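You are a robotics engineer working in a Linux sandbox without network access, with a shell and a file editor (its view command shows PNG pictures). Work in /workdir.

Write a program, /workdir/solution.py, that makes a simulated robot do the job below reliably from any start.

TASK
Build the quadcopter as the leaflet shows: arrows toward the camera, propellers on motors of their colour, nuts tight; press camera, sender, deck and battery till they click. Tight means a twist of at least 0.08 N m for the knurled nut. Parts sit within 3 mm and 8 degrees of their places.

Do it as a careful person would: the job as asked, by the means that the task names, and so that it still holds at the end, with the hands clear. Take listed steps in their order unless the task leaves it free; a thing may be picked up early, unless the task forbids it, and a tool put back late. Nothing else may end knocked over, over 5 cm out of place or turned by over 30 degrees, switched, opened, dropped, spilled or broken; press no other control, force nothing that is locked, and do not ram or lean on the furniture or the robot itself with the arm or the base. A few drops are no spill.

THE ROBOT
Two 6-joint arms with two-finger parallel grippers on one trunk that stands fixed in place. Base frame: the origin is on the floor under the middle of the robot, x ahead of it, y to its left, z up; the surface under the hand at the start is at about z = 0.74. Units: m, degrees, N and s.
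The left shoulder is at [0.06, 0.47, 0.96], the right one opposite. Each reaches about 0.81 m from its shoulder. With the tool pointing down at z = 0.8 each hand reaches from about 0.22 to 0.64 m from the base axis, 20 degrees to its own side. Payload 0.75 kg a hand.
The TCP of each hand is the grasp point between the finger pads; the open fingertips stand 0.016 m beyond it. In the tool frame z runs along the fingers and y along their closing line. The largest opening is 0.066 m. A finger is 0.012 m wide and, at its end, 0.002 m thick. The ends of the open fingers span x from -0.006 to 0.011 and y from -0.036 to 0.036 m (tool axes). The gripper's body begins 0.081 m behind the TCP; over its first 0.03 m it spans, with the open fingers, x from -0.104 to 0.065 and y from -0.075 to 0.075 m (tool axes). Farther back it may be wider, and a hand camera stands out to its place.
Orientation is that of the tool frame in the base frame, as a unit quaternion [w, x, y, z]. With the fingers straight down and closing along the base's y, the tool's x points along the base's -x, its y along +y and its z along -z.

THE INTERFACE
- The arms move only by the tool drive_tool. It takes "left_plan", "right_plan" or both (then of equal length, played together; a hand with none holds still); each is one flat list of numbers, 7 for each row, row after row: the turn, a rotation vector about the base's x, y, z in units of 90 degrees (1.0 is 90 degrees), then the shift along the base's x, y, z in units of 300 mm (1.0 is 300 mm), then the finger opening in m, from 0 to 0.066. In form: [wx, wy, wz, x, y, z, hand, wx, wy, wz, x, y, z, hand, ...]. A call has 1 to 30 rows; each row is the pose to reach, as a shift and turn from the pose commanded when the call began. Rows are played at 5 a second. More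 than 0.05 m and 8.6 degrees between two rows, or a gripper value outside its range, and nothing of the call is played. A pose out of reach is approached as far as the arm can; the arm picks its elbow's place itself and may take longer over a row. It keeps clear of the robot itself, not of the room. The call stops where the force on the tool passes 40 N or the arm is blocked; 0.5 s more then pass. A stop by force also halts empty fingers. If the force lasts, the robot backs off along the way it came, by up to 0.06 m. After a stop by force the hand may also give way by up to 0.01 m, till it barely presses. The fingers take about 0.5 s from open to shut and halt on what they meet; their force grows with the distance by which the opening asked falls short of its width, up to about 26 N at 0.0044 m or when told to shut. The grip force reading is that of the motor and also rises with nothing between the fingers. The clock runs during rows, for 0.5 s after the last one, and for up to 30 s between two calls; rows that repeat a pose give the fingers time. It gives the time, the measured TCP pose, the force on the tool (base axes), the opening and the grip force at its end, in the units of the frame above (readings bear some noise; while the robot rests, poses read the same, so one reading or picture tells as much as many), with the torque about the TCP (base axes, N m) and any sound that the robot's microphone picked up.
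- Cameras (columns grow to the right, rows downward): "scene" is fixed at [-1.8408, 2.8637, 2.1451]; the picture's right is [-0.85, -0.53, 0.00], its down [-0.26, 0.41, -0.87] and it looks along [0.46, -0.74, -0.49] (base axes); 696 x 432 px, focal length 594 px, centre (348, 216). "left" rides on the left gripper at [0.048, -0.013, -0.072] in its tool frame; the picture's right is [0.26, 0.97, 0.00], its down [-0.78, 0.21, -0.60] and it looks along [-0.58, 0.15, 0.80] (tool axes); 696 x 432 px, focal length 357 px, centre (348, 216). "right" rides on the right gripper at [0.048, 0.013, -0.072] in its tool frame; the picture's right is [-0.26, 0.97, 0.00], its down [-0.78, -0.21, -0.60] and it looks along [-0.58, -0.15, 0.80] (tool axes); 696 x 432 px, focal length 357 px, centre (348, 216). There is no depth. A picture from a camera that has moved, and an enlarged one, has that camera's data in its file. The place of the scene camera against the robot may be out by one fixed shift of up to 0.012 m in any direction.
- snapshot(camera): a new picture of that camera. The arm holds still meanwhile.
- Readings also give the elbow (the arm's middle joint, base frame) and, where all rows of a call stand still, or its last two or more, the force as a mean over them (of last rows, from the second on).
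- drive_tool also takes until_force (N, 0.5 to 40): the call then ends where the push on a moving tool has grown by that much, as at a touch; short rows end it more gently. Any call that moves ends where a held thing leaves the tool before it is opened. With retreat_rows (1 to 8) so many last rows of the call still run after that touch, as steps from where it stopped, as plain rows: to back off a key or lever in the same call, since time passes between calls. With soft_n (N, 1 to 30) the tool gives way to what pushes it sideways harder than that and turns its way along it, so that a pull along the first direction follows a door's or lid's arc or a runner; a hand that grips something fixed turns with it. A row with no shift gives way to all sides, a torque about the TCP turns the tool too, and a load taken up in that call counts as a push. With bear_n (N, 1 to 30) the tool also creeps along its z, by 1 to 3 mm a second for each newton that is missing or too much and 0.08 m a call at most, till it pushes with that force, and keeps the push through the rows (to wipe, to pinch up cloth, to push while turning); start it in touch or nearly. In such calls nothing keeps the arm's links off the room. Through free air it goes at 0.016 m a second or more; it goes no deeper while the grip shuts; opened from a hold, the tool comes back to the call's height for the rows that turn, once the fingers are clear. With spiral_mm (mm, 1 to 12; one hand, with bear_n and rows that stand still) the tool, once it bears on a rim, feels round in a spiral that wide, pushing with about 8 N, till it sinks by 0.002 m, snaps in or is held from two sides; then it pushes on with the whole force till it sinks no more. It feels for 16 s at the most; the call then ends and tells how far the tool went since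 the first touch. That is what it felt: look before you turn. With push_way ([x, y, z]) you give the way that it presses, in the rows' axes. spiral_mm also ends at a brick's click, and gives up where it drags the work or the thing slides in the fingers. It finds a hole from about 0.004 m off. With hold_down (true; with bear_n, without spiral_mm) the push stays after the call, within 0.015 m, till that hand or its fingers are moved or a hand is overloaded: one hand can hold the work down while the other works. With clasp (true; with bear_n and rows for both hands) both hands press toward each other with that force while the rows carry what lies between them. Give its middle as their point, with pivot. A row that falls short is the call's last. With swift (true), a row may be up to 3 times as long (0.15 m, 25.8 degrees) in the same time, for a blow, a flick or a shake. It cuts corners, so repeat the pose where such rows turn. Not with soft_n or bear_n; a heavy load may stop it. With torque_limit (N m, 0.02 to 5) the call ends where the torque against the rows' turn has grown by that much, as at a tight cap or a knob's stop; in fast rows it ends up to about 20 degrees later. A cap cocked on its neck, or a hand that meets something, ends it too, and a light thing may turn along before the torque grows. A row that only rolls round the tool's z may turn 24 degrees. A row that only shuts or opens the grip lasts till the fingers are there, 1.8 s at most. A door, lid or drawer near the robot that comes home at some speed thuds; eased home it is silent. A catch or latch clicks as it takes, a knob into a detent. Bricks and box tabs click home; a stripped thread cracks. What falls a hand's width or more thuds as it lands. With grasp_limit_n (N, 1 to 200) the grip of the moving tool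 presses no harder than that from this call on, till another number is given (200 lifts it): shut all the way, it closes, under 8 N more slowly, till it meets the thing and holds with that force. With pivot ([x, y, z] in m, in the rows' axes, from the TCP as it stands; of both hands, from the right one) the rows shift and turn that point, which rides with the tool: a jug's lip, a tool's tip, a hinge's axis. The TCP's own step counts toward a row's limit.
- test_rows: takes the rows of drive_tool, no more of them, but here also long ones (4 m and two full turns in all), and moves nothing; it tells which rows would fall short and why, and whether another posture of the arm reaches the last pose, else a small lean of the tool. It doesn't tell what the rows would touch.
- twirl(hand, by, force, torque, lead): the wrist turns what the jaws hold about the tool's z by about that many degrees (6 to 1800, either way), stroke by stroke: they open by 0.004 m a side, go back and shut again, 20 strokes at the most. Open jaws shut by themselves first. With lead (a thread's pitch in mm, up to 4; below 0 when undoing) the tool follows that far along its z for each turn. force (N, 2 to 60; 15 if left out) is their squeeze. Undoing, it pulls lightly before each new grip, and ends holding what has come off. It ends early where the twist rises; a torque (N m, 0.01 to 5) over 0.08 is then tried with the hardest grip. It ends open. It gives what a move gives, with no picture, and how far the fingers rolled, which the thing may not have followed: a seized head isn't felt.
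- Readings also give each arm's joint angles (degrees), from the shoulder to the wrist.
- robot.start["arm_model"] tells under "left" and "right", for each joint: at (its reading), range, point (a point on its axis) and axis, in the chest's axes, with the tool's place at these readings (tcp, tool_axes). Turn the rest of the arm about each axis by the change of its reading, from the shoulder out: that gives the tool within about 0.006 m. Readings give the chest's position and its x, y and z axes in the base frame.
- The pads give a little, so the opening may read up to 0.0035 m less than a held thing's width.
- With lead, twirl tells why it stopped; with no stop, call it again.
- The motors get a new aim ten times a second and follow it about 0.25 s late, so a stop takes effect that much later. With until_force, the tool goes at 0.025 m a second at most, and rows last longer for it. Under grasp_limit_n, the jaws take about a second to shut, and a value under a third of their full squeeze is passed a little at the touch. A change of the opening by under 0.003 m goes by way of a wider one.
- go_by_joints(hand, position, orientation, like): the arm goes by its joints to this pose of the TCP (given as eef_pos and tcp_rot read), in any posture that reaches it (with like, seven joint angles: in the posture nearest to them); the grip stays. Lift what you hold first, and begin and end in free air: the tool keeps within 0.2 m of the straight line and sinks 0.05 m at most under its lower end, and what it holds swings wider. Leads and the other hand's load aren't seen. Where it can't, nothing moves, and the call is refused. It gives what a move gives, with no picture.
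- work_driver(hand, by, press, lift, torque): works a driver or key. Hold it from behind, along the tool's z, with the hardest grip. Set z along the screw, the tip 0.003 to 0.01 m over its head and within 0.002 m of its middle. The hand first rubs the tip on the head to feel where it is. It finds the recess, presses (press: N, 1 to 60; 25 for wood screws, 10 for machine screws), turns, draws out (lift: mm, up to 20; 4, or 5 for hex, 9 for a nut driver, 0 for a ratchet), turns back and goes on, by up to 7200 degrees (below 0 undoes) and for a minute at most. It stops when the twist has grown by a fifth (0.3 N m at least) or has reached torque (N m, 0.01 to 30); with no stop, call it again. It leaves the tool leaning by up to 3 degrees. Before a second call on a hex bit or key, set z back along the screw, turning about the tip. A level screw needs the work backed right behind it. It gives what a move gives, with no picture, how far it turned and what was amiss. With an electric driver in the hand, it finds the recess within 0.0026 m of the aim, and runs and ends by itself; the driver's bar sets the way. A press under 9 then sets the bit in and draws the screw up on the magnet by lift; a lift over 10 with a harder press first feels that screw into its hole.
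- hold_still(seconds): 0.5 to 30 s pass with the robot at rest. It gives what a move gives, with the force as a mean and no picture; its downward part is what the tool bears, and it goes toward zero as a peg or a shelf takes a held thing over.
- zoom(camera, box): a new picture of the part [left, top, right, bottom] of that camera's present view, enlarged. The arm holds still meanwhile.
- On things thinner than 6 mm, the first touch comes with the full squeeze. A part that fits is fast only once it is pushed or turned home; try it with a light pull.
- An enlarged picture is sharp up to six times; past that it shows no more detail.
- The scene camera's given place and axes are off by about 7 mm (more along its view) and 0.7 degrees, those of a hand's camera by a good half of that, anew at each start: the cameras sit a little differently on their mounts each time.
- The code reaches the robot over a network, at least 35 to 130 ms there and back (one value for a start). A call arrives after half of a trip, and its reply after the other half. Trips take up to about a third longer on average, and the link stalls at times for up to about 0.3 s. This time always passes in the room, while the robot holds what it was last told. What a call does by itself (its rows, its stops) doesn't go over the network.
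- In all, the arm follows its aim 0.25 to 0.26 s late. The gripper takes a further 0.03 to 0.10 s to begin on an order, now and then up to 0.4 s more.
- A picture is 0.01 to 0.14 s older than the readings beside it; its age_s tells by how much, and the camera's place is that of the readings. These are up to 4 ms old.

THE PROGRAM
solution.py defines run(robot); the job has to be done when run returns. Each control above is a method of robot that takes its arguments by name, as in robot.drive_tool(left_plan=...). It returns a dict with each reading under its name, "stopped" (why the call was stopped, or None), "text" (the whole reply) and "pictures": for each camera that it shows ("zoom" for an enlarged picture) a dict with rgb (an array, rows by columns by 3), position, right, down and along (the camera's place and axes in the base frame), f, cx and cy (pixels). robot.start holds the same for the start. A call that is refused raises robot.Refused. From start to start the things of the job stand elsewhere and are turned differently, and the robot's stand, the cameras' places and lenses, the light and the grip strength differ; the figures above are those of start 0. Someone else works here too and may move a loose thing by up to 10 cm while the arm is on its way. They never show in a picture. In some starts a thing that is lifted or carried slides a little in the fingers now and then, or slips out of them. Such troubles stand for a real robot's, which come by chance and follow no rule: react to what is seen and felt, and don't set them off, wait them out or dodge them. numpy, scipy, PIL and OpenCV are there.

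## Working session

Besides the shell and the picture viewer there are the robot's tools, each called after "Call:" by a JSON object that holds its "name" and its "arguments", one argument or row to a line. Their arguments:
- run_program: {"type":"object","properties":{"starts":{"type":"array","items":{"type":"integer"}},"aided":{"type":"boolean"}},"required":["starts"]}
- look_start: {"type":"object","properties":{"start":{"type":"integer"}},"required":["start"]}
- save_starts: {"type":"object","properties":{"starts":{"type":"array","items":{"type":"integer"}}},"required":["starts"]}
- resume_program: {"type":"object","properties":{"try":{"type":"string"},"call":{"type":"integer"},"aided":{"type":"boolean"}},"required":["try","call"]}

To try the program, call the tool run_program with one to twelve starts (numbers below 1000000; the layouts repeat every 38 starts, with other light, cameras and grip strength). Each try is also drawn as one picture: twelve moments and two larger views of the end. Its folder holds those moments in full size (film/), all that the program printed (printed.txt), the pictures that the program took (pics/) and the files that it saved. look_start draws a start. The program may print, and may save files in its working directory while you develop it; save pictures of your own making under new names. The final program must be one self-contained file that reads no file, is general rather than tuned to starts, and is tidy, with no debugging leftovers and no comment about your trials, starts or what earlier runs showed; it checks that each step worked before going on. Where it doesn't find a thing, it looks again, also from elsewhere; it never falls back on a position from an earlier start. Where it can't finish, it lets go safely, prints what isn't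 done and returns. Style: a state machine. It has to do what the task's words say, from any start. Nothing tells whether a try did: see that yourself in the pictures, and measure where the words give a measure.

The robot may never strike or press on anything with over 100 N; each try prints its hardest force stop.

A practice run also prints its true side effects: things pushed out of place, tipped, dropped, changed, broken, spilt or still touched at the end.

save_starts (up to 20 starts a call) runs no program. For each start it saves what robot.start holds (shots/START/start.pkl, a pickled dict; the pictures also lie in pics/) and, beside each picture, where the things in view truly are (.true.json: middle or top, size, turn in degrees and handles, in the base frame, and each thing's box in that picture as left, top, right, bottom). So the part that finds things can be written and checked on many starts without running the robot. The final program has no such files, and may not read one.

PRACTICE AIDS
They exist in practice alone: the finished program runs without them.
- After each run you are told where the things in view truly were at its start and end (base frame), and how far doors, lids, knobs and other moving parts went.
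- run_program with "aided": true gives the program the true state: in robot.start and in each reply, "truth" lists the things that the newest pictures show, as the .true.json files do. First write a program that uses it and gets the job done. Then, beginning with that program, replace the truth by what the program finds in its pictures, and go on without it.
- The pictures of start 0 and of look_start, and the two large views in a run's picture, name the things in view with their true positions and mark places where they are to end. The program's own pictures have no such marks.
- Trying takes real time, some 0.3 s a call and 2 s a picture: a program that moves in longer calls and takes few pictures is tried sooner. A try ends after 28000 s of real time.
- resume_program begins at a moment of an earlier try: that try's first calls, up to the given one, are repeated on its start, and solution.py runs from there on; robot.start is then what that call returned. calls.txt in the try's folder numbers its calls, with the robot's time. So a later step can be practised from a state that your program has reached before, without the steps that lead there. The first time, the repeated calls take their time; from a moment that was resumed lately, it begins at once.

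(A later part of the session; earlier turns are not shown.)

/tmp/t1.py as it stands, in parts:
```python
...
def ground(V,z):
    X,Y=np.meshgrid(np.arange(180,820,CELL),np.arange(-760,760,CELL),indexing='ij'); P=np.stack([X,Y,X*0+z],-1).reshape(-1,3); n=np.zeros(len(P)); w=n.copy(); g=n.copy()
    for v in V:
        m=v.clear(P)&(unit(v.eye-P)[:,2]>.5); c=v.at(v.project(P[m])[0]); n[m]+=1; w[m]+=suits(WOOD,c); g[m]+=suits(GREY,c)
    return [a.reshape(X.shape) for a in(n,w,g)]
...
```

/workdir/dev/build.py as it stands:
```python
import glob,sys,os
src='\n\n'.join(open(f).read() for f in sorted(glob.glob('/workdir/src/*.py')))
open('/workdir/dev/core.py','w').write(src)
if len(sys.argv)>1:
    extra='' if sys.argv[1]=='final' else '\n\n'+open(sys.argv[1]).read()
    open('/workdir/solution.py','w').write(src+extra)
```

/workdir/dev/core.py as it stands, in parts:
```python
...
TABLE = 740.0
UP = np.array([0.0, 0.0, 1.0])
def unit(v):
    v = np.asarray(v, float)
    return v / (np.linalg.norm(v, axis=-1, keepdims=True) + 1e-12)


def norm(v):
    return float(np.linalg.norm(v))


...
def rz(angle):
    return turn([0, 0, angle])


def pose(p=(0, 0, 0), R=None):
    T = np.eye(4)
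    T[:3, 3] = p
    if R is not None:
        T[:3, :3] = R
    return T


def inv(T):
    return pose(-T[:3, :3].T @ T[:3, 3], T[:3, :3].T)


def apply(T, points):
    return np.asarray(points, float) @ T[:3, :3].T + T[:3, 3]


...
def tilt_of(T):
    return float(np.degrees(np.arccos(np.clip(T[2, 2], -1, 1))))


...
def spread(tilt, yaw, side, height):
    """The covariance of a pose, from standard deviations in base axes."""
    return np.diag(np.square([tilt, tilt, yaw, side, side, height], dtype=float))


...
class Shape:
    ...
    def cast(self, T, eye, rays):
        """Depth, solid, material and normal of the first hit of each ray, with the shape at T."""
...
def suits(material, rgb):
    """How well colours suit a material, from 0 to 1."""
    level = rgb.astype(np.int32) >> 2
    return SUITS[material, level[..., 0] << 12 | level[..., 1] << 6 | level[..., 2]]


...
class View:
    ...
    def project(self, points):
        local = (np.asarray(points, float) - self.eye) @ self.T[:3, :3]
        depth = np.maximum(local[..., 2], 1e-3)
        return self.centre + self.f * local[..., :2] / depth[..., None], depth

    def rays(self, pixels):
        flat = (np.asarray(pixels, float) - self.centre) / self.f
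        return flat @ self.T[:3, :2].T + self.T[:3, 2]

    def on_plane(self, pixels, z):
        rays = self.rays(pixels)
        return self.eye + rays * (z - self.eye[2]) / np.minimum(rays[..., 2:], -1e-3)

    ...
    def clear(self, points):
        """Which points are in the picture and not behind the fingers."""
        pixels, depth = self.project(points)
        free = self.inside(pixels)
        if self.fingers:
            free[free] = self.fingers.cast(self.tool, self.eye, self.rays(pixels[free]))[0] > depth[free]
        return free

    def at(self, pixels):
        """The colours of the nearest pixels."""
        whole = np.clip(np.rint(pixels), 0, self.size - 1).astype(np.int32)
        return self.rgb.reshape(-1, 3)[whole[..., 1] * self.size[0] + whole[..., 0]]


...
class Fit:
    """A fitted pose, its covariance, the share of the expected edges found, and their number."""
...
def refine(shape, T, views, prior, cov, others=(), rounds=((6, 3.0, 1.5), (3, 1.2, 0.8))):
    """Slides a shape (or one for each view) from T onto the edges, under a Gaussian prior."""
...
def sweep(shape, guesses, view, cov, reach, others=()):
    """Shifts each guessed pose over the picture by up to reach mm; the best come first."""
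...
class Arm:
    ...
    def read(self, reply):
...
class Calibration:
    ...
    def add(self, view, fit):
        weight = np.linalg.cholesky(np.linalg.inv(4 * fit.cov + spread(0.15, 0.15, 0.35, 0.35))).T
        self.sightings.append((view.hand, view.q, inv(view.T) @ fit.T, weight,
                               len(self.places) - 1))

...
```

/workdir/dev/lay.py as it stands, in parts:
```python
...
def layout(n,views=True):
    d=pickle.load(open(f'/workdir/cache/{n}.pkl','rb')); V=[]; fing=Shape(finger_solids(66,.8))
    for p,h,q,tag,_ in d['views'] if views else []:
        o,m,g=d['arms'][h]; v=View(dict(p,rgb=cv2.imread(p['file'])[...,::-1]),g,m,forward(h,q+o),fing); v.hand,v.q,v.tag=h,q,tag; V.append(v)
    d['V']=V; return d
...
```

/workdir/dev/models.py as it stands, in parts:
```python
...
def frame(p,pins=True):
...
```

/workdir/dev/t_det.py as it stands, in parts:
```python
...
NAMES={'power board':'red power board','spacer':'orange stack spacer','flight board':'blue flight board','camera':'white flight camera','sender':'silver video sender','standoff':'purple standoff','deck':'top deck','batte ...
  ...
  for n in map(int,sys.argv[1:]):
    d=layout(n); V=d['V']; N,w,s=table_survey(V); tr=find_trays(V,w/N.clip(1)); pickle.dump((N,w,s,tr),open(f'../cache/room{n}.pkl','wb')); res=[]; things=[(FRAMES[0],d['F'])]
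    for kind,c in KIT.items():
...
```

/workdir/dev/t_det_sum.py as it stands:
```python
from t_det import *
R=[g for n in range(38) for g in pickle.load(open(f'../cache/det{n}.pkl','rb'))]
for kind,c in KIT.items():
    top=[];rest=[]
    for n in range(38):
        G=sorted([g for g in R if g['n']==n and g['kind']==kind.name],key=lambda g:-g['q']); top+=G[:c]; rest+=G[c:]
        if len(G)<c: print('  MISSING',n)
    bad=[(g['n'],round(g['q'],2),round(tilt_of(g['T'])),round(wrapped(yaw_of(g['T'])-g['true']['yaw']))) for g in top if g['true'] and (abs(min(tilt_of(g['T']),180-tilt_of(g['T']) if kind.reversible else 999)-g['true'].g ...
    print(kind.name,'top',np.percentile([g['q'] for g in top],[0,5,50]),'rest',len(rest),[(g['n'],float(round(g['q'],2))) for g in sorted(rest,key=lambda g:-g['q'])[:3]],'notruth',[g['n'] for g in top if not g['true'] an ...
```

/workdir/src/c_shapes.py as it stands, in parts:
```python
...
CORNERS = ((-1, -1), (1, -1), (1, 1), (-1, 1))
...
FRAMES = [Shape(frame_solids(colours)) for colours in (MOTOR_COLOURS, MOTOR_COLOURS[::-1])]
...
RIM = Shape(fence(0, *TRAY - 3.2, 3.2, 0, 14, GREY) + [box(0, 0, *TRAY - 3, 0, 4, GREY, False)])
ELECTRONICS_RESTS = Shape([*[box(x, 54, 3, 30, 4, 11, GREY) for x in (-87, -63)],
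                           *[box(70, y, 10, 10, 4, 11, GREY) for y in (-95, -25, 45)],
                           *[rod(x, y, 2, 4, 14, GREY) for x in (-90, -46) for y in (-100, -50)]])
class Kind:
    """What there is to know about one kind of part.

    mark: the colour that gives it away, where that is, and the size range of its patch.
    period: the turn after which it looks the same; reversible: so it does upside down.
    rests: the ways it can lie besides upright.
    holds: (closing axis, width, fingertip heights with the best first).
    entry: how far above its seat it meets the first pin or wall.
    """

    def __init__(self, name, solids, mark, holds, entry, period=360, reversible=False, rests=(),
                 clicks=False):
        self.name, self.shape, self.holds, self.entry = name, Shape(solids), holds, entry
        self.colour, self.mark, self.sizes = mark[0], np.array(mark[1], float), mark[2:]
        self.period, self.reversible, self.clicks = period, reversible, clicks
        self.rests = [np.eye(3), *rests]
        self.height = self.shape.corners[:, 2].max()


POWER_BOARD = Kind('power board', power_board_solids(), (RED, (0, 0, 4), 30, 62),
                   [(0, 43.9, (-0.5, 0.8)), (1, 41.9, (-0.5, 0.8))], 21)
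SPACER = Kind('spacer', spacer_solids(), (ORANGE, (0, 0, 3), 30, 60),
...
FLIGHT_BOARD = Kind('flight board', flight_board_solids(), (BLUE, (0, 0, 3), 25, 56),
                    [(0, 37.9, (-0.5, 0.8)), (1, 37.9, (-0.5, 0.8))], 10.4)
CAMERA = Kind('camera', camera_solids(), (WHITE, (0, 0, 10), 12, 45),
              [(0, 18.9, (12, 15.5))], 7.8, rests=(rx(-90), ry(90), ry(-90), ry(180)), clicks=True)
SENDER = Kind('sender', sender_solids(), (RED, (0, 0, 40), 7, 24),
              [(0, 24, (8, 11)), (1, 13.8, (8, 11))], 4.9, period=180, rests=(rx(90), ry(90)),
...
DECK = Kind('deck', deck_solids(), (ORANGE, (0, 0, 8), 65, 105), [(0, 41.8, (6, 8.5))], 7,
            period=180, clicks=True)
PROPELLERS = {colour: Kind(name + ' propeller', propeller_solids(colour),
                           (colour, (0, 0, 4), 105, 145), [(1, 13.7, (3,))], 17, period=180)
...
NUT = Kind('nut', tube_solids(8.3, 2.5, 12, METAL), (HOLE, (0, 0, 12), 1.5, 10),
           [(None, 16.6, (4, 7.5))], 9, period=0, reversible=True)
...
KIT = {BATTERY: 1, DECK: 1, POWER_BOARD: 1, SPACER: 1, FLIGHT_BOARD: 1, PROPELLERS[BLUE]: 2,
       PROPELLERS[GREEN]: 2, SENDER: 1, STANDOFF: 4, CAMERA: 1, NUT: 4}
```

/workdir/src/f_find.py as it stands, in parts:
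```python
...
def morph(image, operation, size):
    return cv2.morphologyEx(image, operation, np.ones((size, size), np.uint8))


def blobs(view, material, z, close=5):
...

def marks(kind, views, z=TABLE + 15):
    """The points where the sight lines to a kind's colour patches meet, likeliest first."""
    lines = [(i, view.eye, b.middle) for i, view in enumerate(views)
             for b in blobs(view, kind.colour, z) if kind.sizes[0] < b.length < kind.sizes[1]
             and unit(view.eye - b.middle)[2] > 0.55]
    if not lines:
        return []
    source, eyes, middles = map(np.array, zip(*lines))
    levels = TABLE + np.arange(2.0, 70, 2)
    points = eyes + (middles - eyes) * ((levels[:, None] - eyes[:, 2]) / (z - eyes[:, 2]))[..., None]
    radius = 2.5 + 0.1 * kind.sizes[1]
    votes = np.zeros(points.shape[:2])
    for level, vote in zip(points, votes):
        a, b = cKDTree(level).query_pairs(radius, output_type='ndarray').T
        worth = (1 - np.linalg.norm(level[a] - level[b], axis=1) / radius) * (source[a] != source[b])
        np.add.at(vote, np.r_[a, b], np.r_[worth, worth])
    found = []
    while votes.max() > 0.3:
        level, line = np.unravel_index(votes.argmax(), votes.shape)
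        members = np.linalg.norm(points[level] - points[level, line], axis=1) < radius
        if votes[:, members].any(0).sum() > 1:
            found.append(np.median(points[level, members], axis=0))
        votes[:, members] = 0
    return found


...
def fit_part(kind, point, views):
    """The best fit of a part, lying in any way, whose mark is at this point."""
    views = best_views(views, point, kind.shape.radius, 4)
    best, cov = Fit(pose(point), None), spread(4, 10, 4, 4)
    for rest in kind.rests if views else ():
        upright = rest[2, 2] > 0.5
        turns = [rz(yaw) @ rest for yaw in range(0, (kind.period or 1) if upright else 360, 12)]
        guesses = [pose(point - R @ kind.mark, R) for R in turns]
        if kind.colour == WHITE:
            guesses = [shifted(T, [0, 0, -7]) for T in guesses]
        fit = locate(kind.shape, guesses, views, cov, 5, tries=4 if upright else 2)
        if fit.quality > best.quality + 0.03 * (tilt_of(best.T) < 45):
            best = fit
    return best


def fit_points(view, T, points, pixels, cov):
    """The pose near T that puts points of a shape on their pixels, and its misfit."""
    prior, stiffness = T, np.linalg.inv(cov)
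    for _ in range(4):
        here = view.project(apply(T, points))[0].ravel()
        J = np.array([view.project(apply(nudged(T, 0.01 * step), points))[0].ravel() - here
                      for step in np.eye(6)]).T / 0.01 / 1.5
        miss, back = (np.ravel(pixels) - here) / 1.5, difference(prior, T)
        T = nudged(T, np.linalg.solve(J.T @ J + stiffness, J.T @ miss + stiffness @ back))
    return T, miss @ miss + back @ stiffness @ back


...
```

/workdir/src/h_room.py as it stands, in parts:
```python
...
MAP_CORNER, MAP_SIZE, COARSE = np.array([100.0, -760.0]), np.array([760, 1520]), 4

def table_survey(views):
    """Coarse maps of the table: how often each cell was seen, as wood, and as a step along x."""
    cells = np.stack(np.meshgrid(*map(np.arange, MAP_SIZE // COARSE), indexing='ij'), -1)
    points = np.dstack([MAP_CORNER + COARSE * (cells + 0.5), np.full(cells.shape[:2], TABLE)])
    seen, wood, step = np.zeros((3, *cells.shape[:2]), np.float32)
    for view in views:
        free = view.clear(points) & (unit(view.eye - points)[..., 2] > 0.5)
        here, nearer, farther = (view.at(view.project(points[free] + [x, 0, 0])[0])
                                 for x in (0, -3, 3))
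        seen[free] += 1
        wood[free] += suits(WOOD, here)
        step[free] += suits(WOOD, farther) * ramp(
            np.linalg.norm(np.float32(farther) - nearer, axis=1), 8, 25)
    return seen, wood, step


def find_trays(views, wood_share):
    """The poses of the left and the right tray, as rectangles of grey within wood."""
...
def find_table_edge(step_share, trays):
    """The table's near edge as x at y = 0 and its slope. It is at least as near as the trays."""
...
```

View /tmp/m.png

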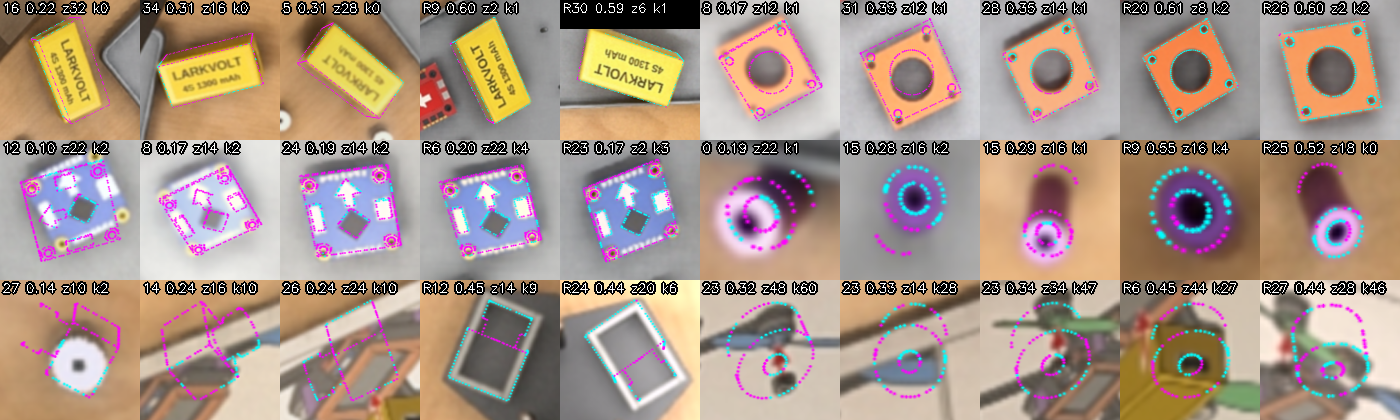

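```bash
cd /workdir; python - <<'E'
f='src/f_find.py'; s=open(f).read()
a=s.index('def marks('); b=s.index('def fit_points')
s=s[:a]+'''def marks(kind, views):
    """The points where the sight lines to a kind's colour patches meet, likeliest first."""
    z = TABLE + 8 + kind.mark[2]
    lines = [(i, view.eye, b.middle) for i, view in enumerate(views)
             for b in blobs(view, kind.colour, z) if kind.sizes[0] < b.length < kind.sizes[1]
             and unit(view.eye - b.middle)[2] > 0.55]
    if not lines:
        return
    source, eyes, middles = map(np.array, zip(*lines))
    levels = TABLE + np.arange(2.0, 70, 2)
    points = eyes + (middles - eyes) * ((levels[:, None] - eyes[:, 2]) / (z - eyes[:, 2]))[..., None]
    radius = 2.5 + 0.1 * kind.sizes[1]
    votes = np.outer(0.2 - np.abs(levels - z) / 500, np.ones(len(lines)))
    for level, vote in zip(points, votes):
        a, b = cKDTree(level).query_pairs(radius, output_type='ndarray').T
        worth = (1 - np.linalg.norm(level[a] - level[b], axis=1) / radius) * (source[a] != source[b])
        np.add.at(vote, np.r_[a, b], np.r_[worth, worth])
    while votes.any():
        level, line = np.unravel_index(votes.argmax(), votes.shape)
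        members = np.linalg.norm(points[level] - points[level, line], axis=1) < radius
        votes[:, members] = 0
        yield np.median(points[level, members], axis=0)


def best_views(views, point, radius, count):
    """The views that show the surroundings of a point best. Straight from above, things glare."""
    ring = point + radius * np.array([(0, 0, 0), *[(0.6 * i, 0.6 * j, 0) for i, j in CORNERS]])
    worth = [view.clear(ring).mean() ** 2 * (1 - 2 * abs(unit(view.eye - point)[2] - 0.9))
             for view in views]
    return [views[i] for i in np.argsort(worth)[::-1][:count] if worth[i] > 0.1]


def agreement(shape, poses, views):
    """For each of some poses that fill the same room, how many pixels have the right colour."""
    total = np.zeros(len(poses))
    for view in views:
        pixels = view.project(apply(poses[0], shape.corners))[0]
        grid = np.stack(np.meshgrid(*np.linspace(pixels.min(0), pixels.max(0), 50).T), -1)
        grid = grid[view.clear(view.on_plane(grid, poses[0][2, 3]))]
        materials = np.array([shape.cast(T, view.eye, view.rays(grid))[2] for T in poses])
        telling = (materials > METAL).all(0)
        total += suits(materials[:, telling], view.at(grid[telling])).sum(1)
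    return total


def fit_part(kind, point, views):
    """The best fit of a part, lying in any way, whose mark is at this point."""
    views = best_views(views, point, kind.shape.radius, 8)
    best, cov = Fit(pose(point), None), spread(kind.lean, 10, 4, 4)
    for rest in kind.rests if views else ():
        upright = rest[2, 2] > 0.5
        turns = [rz(yaw) @ rest for yaw in range(0, (kind.period or 1) if upright else 360, 12)]
        guesses = [pose(point - R @ kind.mark - 7 * UP * (kind.colour == WHITE), R) for R in turns]
        for _, T, guess in sweep(kind.shape, guesses, views[0], cov, 5)[:2 + 2 * upright]:
            fit = refine(kind.shape, T, views[:4], guess, cov, rounds=((9, 5, 2), (4, 2, 1.2)))
            if fit.quality > best.quality + 0.03 * (not upright and tilt_of(best.T) < 45):
                best = fit
    if kind.twins and best.quality:
        poses = [best.T @ pose(R=rz(yaw)) for yaw in (0, *kind.twins)]
        best.T = poses[agreement(kind.shape, poses, views).argmax()]
    return best


'''+s[b:]
open(f,'w').write(s)
f='src/c_shapes.py'; s=open(f).read()
s=s.replace("""    rests: the ways it can lie besides upright.
""","""    twins: the turns after which it only has the same outline.
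    rests: the ways it can lie besides upright; lean: how far from level it tends to lie.
""").replace("""                 clicks=False):""","""                 twins=(), lean=0.5, clicks=False):""").replace("""        self.rests = [np.eye(3), *rests]
""","""        self.rests, self.twins, self.lean = [np.eye(3), *rests], twins, lean
""")
s=s.replace("(-0.5, 0.8))], 21)","(-0.5, 0.8))], 21, twins=(90, 180, 270))").replace("(-0.5, 0.8))], 10.4)","(-0.5, 0.8))], 10.4, twins=(90, 180, 270))").replace("period=180, clicks=True)\nPROP","period=180, lean=5, clicks=True)\nPROP").replace("""               clicks=True)
KIT""","""               twins=(180,), lean=2, clicks=True)
KIT""").replace("CAMERA: 1, NUT: 4}","NUT: 4, CAMERA: 1}")
open(f,'w').write(s)
f='src/h_room.py'; s=open(f).read()
s=s.replace('''def table_survey(views):
    """Coarse maps of the table: how often each cell was seen, as wood, and as a step along x."""
    cells = np.stack(np.meshgrid(*map(np.arange, MAP_SIZE // COARSE), indexing='ij'), -1)
    points = np.dstack([MAP_CORNER + COARSE * (cells + 0.5), np.full(cells.shape[:2], TABLE)])
    seen, wood, step = np.zeros((3, *cells.shape[:2]), np.float32)
''','''def coarse_cells():
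    cells = np.stack(np.meshgrid(*map(np.arange, MAP_SIZE // COARSE), indexing='ij'), -1)
    return np.dstack([MAP_CORNER + COARSE * (cells + 0.5), np.full(cells.shape[:2], TABLE)])


def table_survey(views):
    """For each cell of the table, the share of its views that show wood, and a step along x."""
    points = coarse_cells()
    seen, wood, step = np.zeros((3, *points.shape[:2]), np.float32)
''').replace("    return seen, wood, step\n","    return np.where(seen, wood / seen.clip(1), 0.5), step / seen.clip(1)\n").replace("    return best\n","    return best[1:]\n")
s+='''

class Thing:
    """A part, the frame or a tray, where it was last seen. A mounted part rides on the frame."""

    def __init__(self, shape, T, kind=None):
        self.shape, self.T, self.kind, self.seat = shape, T, kind, None

    @property
    def middle(self):
        return apply(self.T, self.shape.middle)

    def distance(self, point):
        local = apply(inv(self.T), [point])
        if norm(local - self.shape.middle) > self.shape.radius + 20:
            return np.inf
        return min(solid.distance(local)[0] for solid in self.shape.solids)


class Heights:
    """A map of how high things stand above the table, one cell to a millimetre."""

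    def __init__(self, ground, things=()):
        self.cells, self.grown = ground.copy(), {}
        for thing in things:
            for solid in thing.shape.solids:
                corners = apply(thing.T, solid.corners)
                outline = np.int32(corners[:, :2] - MAP_CORNER).clip(0, MAP_SIZE - 1)
                (x0, y0), (x1, y1) = outline.min(0), outline.max(0) + 1
                patch = np.zeros((x1 - x0, y1 - y0), np.uint8)
                cv2.fillConvexPoly(patch, cv2.convexHull(np.int32(outline[:, ::-1] - [y0, x0])),
                                   float(corners[:, 2].max() - TABLE))
                self.cells[x0:x1, y0:y1] = np.maximum(self.cells[x0:x1, y0:y1], patch)

    def under(self, points, margin=0):
        """The z of the highest thing within a margin round each point."""
        if margin not in self.grown:
            disc = cv2.getStructuringElement(cv2.MORPH_ELLIPSE, (2 * margin + 1,) * 2)
            self.grown[margin] = cv2.dilate(self.cells, disc)
        return TABLE + on_map(self.grown[margin], points)

    def clearance(self, points, margin):
        return (points[..., 2] - self.under(points, margin)).min(-1)


def on_map(cells, points):
    index = (points[..., :2] - MAP_CORNER).astype(np.int32).clip(0, MAP_SIZE - 1)
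    return cells[index[..., 0], index[..., 1]]


class Room:
    """The table and what stands on it. Until it is surveyed, it is taken to be crowded."""

    def __init__(self):
        self.frame, self.trays, self.parts = None, [], []
        x = coarse_cells()[..., 0]
        self.set_ground(np.maximum(75, 1.6 * (x - 570)), x < 0)

    def set_ground(self, heights, bare):
        """Takes the coarse maps of things that aren't of the kit, and of the bare table."""
        x, y, _ = coarse_cells().transpose(2, 0, 1)
        robot = np.maximum(98 * (x < 200), 255 * (np.hypot(x - 60, np.abs(y) - 470) < 100))
        self.ground, self.bare = (
            np.uint8(cells).repeat(COARSE, 0).repeat(COARSE, 1)
            for cells in (np.maximum(heights, robot).clip(0, 255), bare))

    def survey(self, views):
        """Maps the trays, the table's edge and other things: the wide one is the leaning leaflet."""
        wood, step = table_survey(views)
        left, right = find_trays(views, wood)
        self.trays = [Thing(RIM, left), Thing(RIM, right), Thing(ELECTRONICS_RESTS, left)]
        cells = coarse_cells()
        edge, slope = find_table_edge(step, (left, right))
        table = cells[..., 0] > edge + slope * cells[..., 1]
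        kit = Heights(0 * self.ground, self.trays + [self.frame]).under(cells, 4) > TABLE
        others = morph(morph(np.uint8((wood < 0.4) & table & ~kit), cv2.MORPH_CLOSE, 2),
                       cv2.MORPH_OPEN, 17)
        count, labels, boxes, _ = cv2.connectedComponentsWithStats(others)
        heights = np.zeros(wood.shape)
        for label in range(1, count):
            region = morph(np.uint8(labels == label), cv2.MORPH_DILATE, 5) & (wood < 0.4) & ~kit
            if boxes[label, cv2.CC_STAT_WIDTH] * COARSE > 360:
                heights += 1.5 * COARSE * np.maximum.accumulate(region, axis=0).cumsum(0)
            else:
                heights += 76 * region
        self.set_ground(heights, table & (heights == 0) & (np.abs(cells[..., 1]) < 600))

    def things(self):
        return self.trays + self.parts + [self.frame] * (self.frame is not None)

    def heights(self, without=()):
        return Heights(self.ground, [thing for thing in self.things() if thing not in without])

    def missing(self, kind):
        return KIT[kind] - sum(part.kind is kind for part in self.parts)

    def find_parts(self, views):
        """Adds the parts of the kit that these views show and that aren't known yet."""
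        for kind in filter(self.missing, KIT):
            found = []
            for point in marks(kind, views):
                sure = [thing for quality, thing in found if quality > 0.45]
                if len(sure) >= self.missing(kind) or len(found) > self.missing(kind) + 8:
                    break
                if on_map(self.bare, point) and all(t.distance(point) > 3 for t in self.things() + sure):
                    fit = fit_part(kind, point, views)
                    thing = Thing(kind.shape, fit.T, kind)
                    same = [f for f in found if norm(f[1].middle - thing.middle) < 9]
                    found = [f for f in found if f not in same]
                    found.append(max(same + [(fit.quality, thing)], key=lambda f: f[0]))
            found.sort(key=lambda f: -f[0])
            for quality, thing in found:
                thing.quality = quality
            self.debug[kind.name] = [t for _, t in found]
            self.parts += [thing for quality, thing in found[:self.missing(kind)] if quality > 0.2]
'''
open(f,'w').write(s)
E
python dev/build.py; cd dev; python - <<'E'
s=open('t_det.py').read()
s=s[:s.index("    d=layout(n)")]+'''    d=layout(n); V=d['V']; room=Room(); room.debug={}; room.frame=Thing(FRAMES[0],d['F']); t0=time.time(); room.survey(V); t1=time.time(); room.find_parts(V); res=[]
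    for name,L in room.debug.items():
        for k,th in enumerate(L):
            tt=[t for t in d['truth'] if t['name']==NAMES[name] and norm(np.array(t['centre'])*1e3-th.middle)<18]
            res.append(dict(n=n,kind=name,k=k,p=apply(th.T,th.kind.mark),T=th.T,q=th.quality,true=tt[0] if tt else None,t=(t1-t0,time.time()-t1)))
    pickle.dump(res,open(f'../cache/det{n}.pkl','wb'))
    pickle.dump(dict(ground=room.ground,bare=room.bare,F=d['F'],trays=[t.T for t in room.trays],parts=[(t.kind.name,t.T) for t in room.parts]),open(f'../cache/room{n}.pkl','wb'))
'''
open('t_det.py','w').write(s)
s=open('t_det_sum.py').read().replace("print('  MISSING',n)","print('MISSING',n,end=' ')").replace(",'t',np.mean([g['t'] for g in top+rest],0))",")\nprint(np.mean([g['t'] for g in R],0))")
open('t_det_sum.py','w').write(s)
E
time (python t_det.py $(seq 0 18) & python t_det.py $(seq 19 37); wait); python t_det_sum.py
```

```text
battery top [0.36 0.39 0.6 ] rest 1 [(8, 0.23)] notruth [] bad [(0, (0.61), 1, -179), (2, (0.51), 2, 180), (5, (0.53), 1, 179), (10, (0.59), 1, -179), (11, (0.57), 1, 179), (13, (0.57), 1, 179), (14, (0.59), 1, 180), (16, (0.39), 1, -179), (17, (0.7), 1, 180), (19, (0.63), 1, -180), (20, (0.6), 1, -180), (21, (0.65), 1, -180), (23, (0.67), 1, -180), (24, (0.63), 1, 180), (25, (0.58), 0, 180), (30, (0.69), 1, 180), (32, (0.68), 1, -179), (33, (0.69), 0, 179), (34, (0.36), 1, -179), (35, (0.68), 0, -179), (37, (0.59), 0, -180)]
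deck top [0.28 0.3  0.5 ] rest 1 [(8, 0.13)] notruth [] bad []
MISSING 2 MISSING 12 MISSING 16 MISSING 19 MISSING 31 MISSING 34 MISSING 37 power board top [0.09 0.11 0.41] rest 9 [(22, 0.13), (17, 0.1), (5, 0.1)] notruth [13, 18, 35] bad [(4, (0.11), 0, -16)]
spacer top [0.15 0.15 0.65] rest 38 [(21, 0.18), (4, 0.17), (1, 0.17)] notruth [10, 13, 18] bad [(24, (0.15), 0, 105)]
flight board top [0.05 0.09 0.3 ] rest 111 [(13, 0.11), (29, 0.11), (25, 0.1)] notruth [15, 18, 19] bad [(12, (0.14), 0, 80), (16, (0.11), 0, 129)]
blue propeller top [0.46 0.51 0.69] rest 0 [] notruth [] bad []
MISSING 17 green propeller top [0.43 0.51 0.67] rest 0 [] notruth [] bad []
sender top [0.46 0.52 0.61] rest 20 [(31, 0.26), (24, 0.26), (24, 0.23)] notruth [] bad []
standoff top [0.23 0.4  0.58] rest 3 [(5, 0.16), (36, 0.13), (36, 0.1)] notruth [] bad []
nut top [0.39 0.44 0.73] rest 158 [(30, 0.45), (30, 0.45), (34, 0.44)] notruth [0, 1, 2, 3, 4, 8, 9, 9, 10, 11, 12, 12, 13, 13, 14, 15, 15, 16, 17, 19, 19, 19, 20, 20, 21, 22, 23, 24, 24, 26, 26, 27, 28, 29, 30, 31, 32, 33, 34, 34, 35, 35, 37, 37, 37] bad []
camera top [0.25 0.27 0.59] rest 116 [(15, 0.32), (30, 0.31), (30, 0.3)] notruth [0, 14, 16, 23, 26, 27, 28, 30, 31, 32] bad []
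[ 1.43 11.78]
real	4m13.355s
user	8m7.573s
sys	0m2.442s
```

```bash
cd /workdir && wc -l src/*.py dev/*.py && ls runs | tail -5
```

```text
   174 src/a_geom.py
   143 src/b_solids.py
   173 src/c_shapes.py
   254 src/d_vision.py
   115 src/e_arm.py
   147 src/f_find.py
    42 src/g_calib.py
   171 src/h_room.py
     6 dev/build.py
  1233 dev/core.py
    75 dev/dv.py
   131 dev/exp.py
    35 dev/exp_survey.py
    31 dev/kin.py
    30 dev/lay.py
    59 dev/models.py
    12 dev/mont.py
    46 dev/parts.py
    24 dev/rec.py
    11 dev/t_det.py
    10 dev/t_det_sum.py
    13 dev/t_show.py
  2935 total
019_start33
019_start34
019_start35
019_start36
019_start37
```

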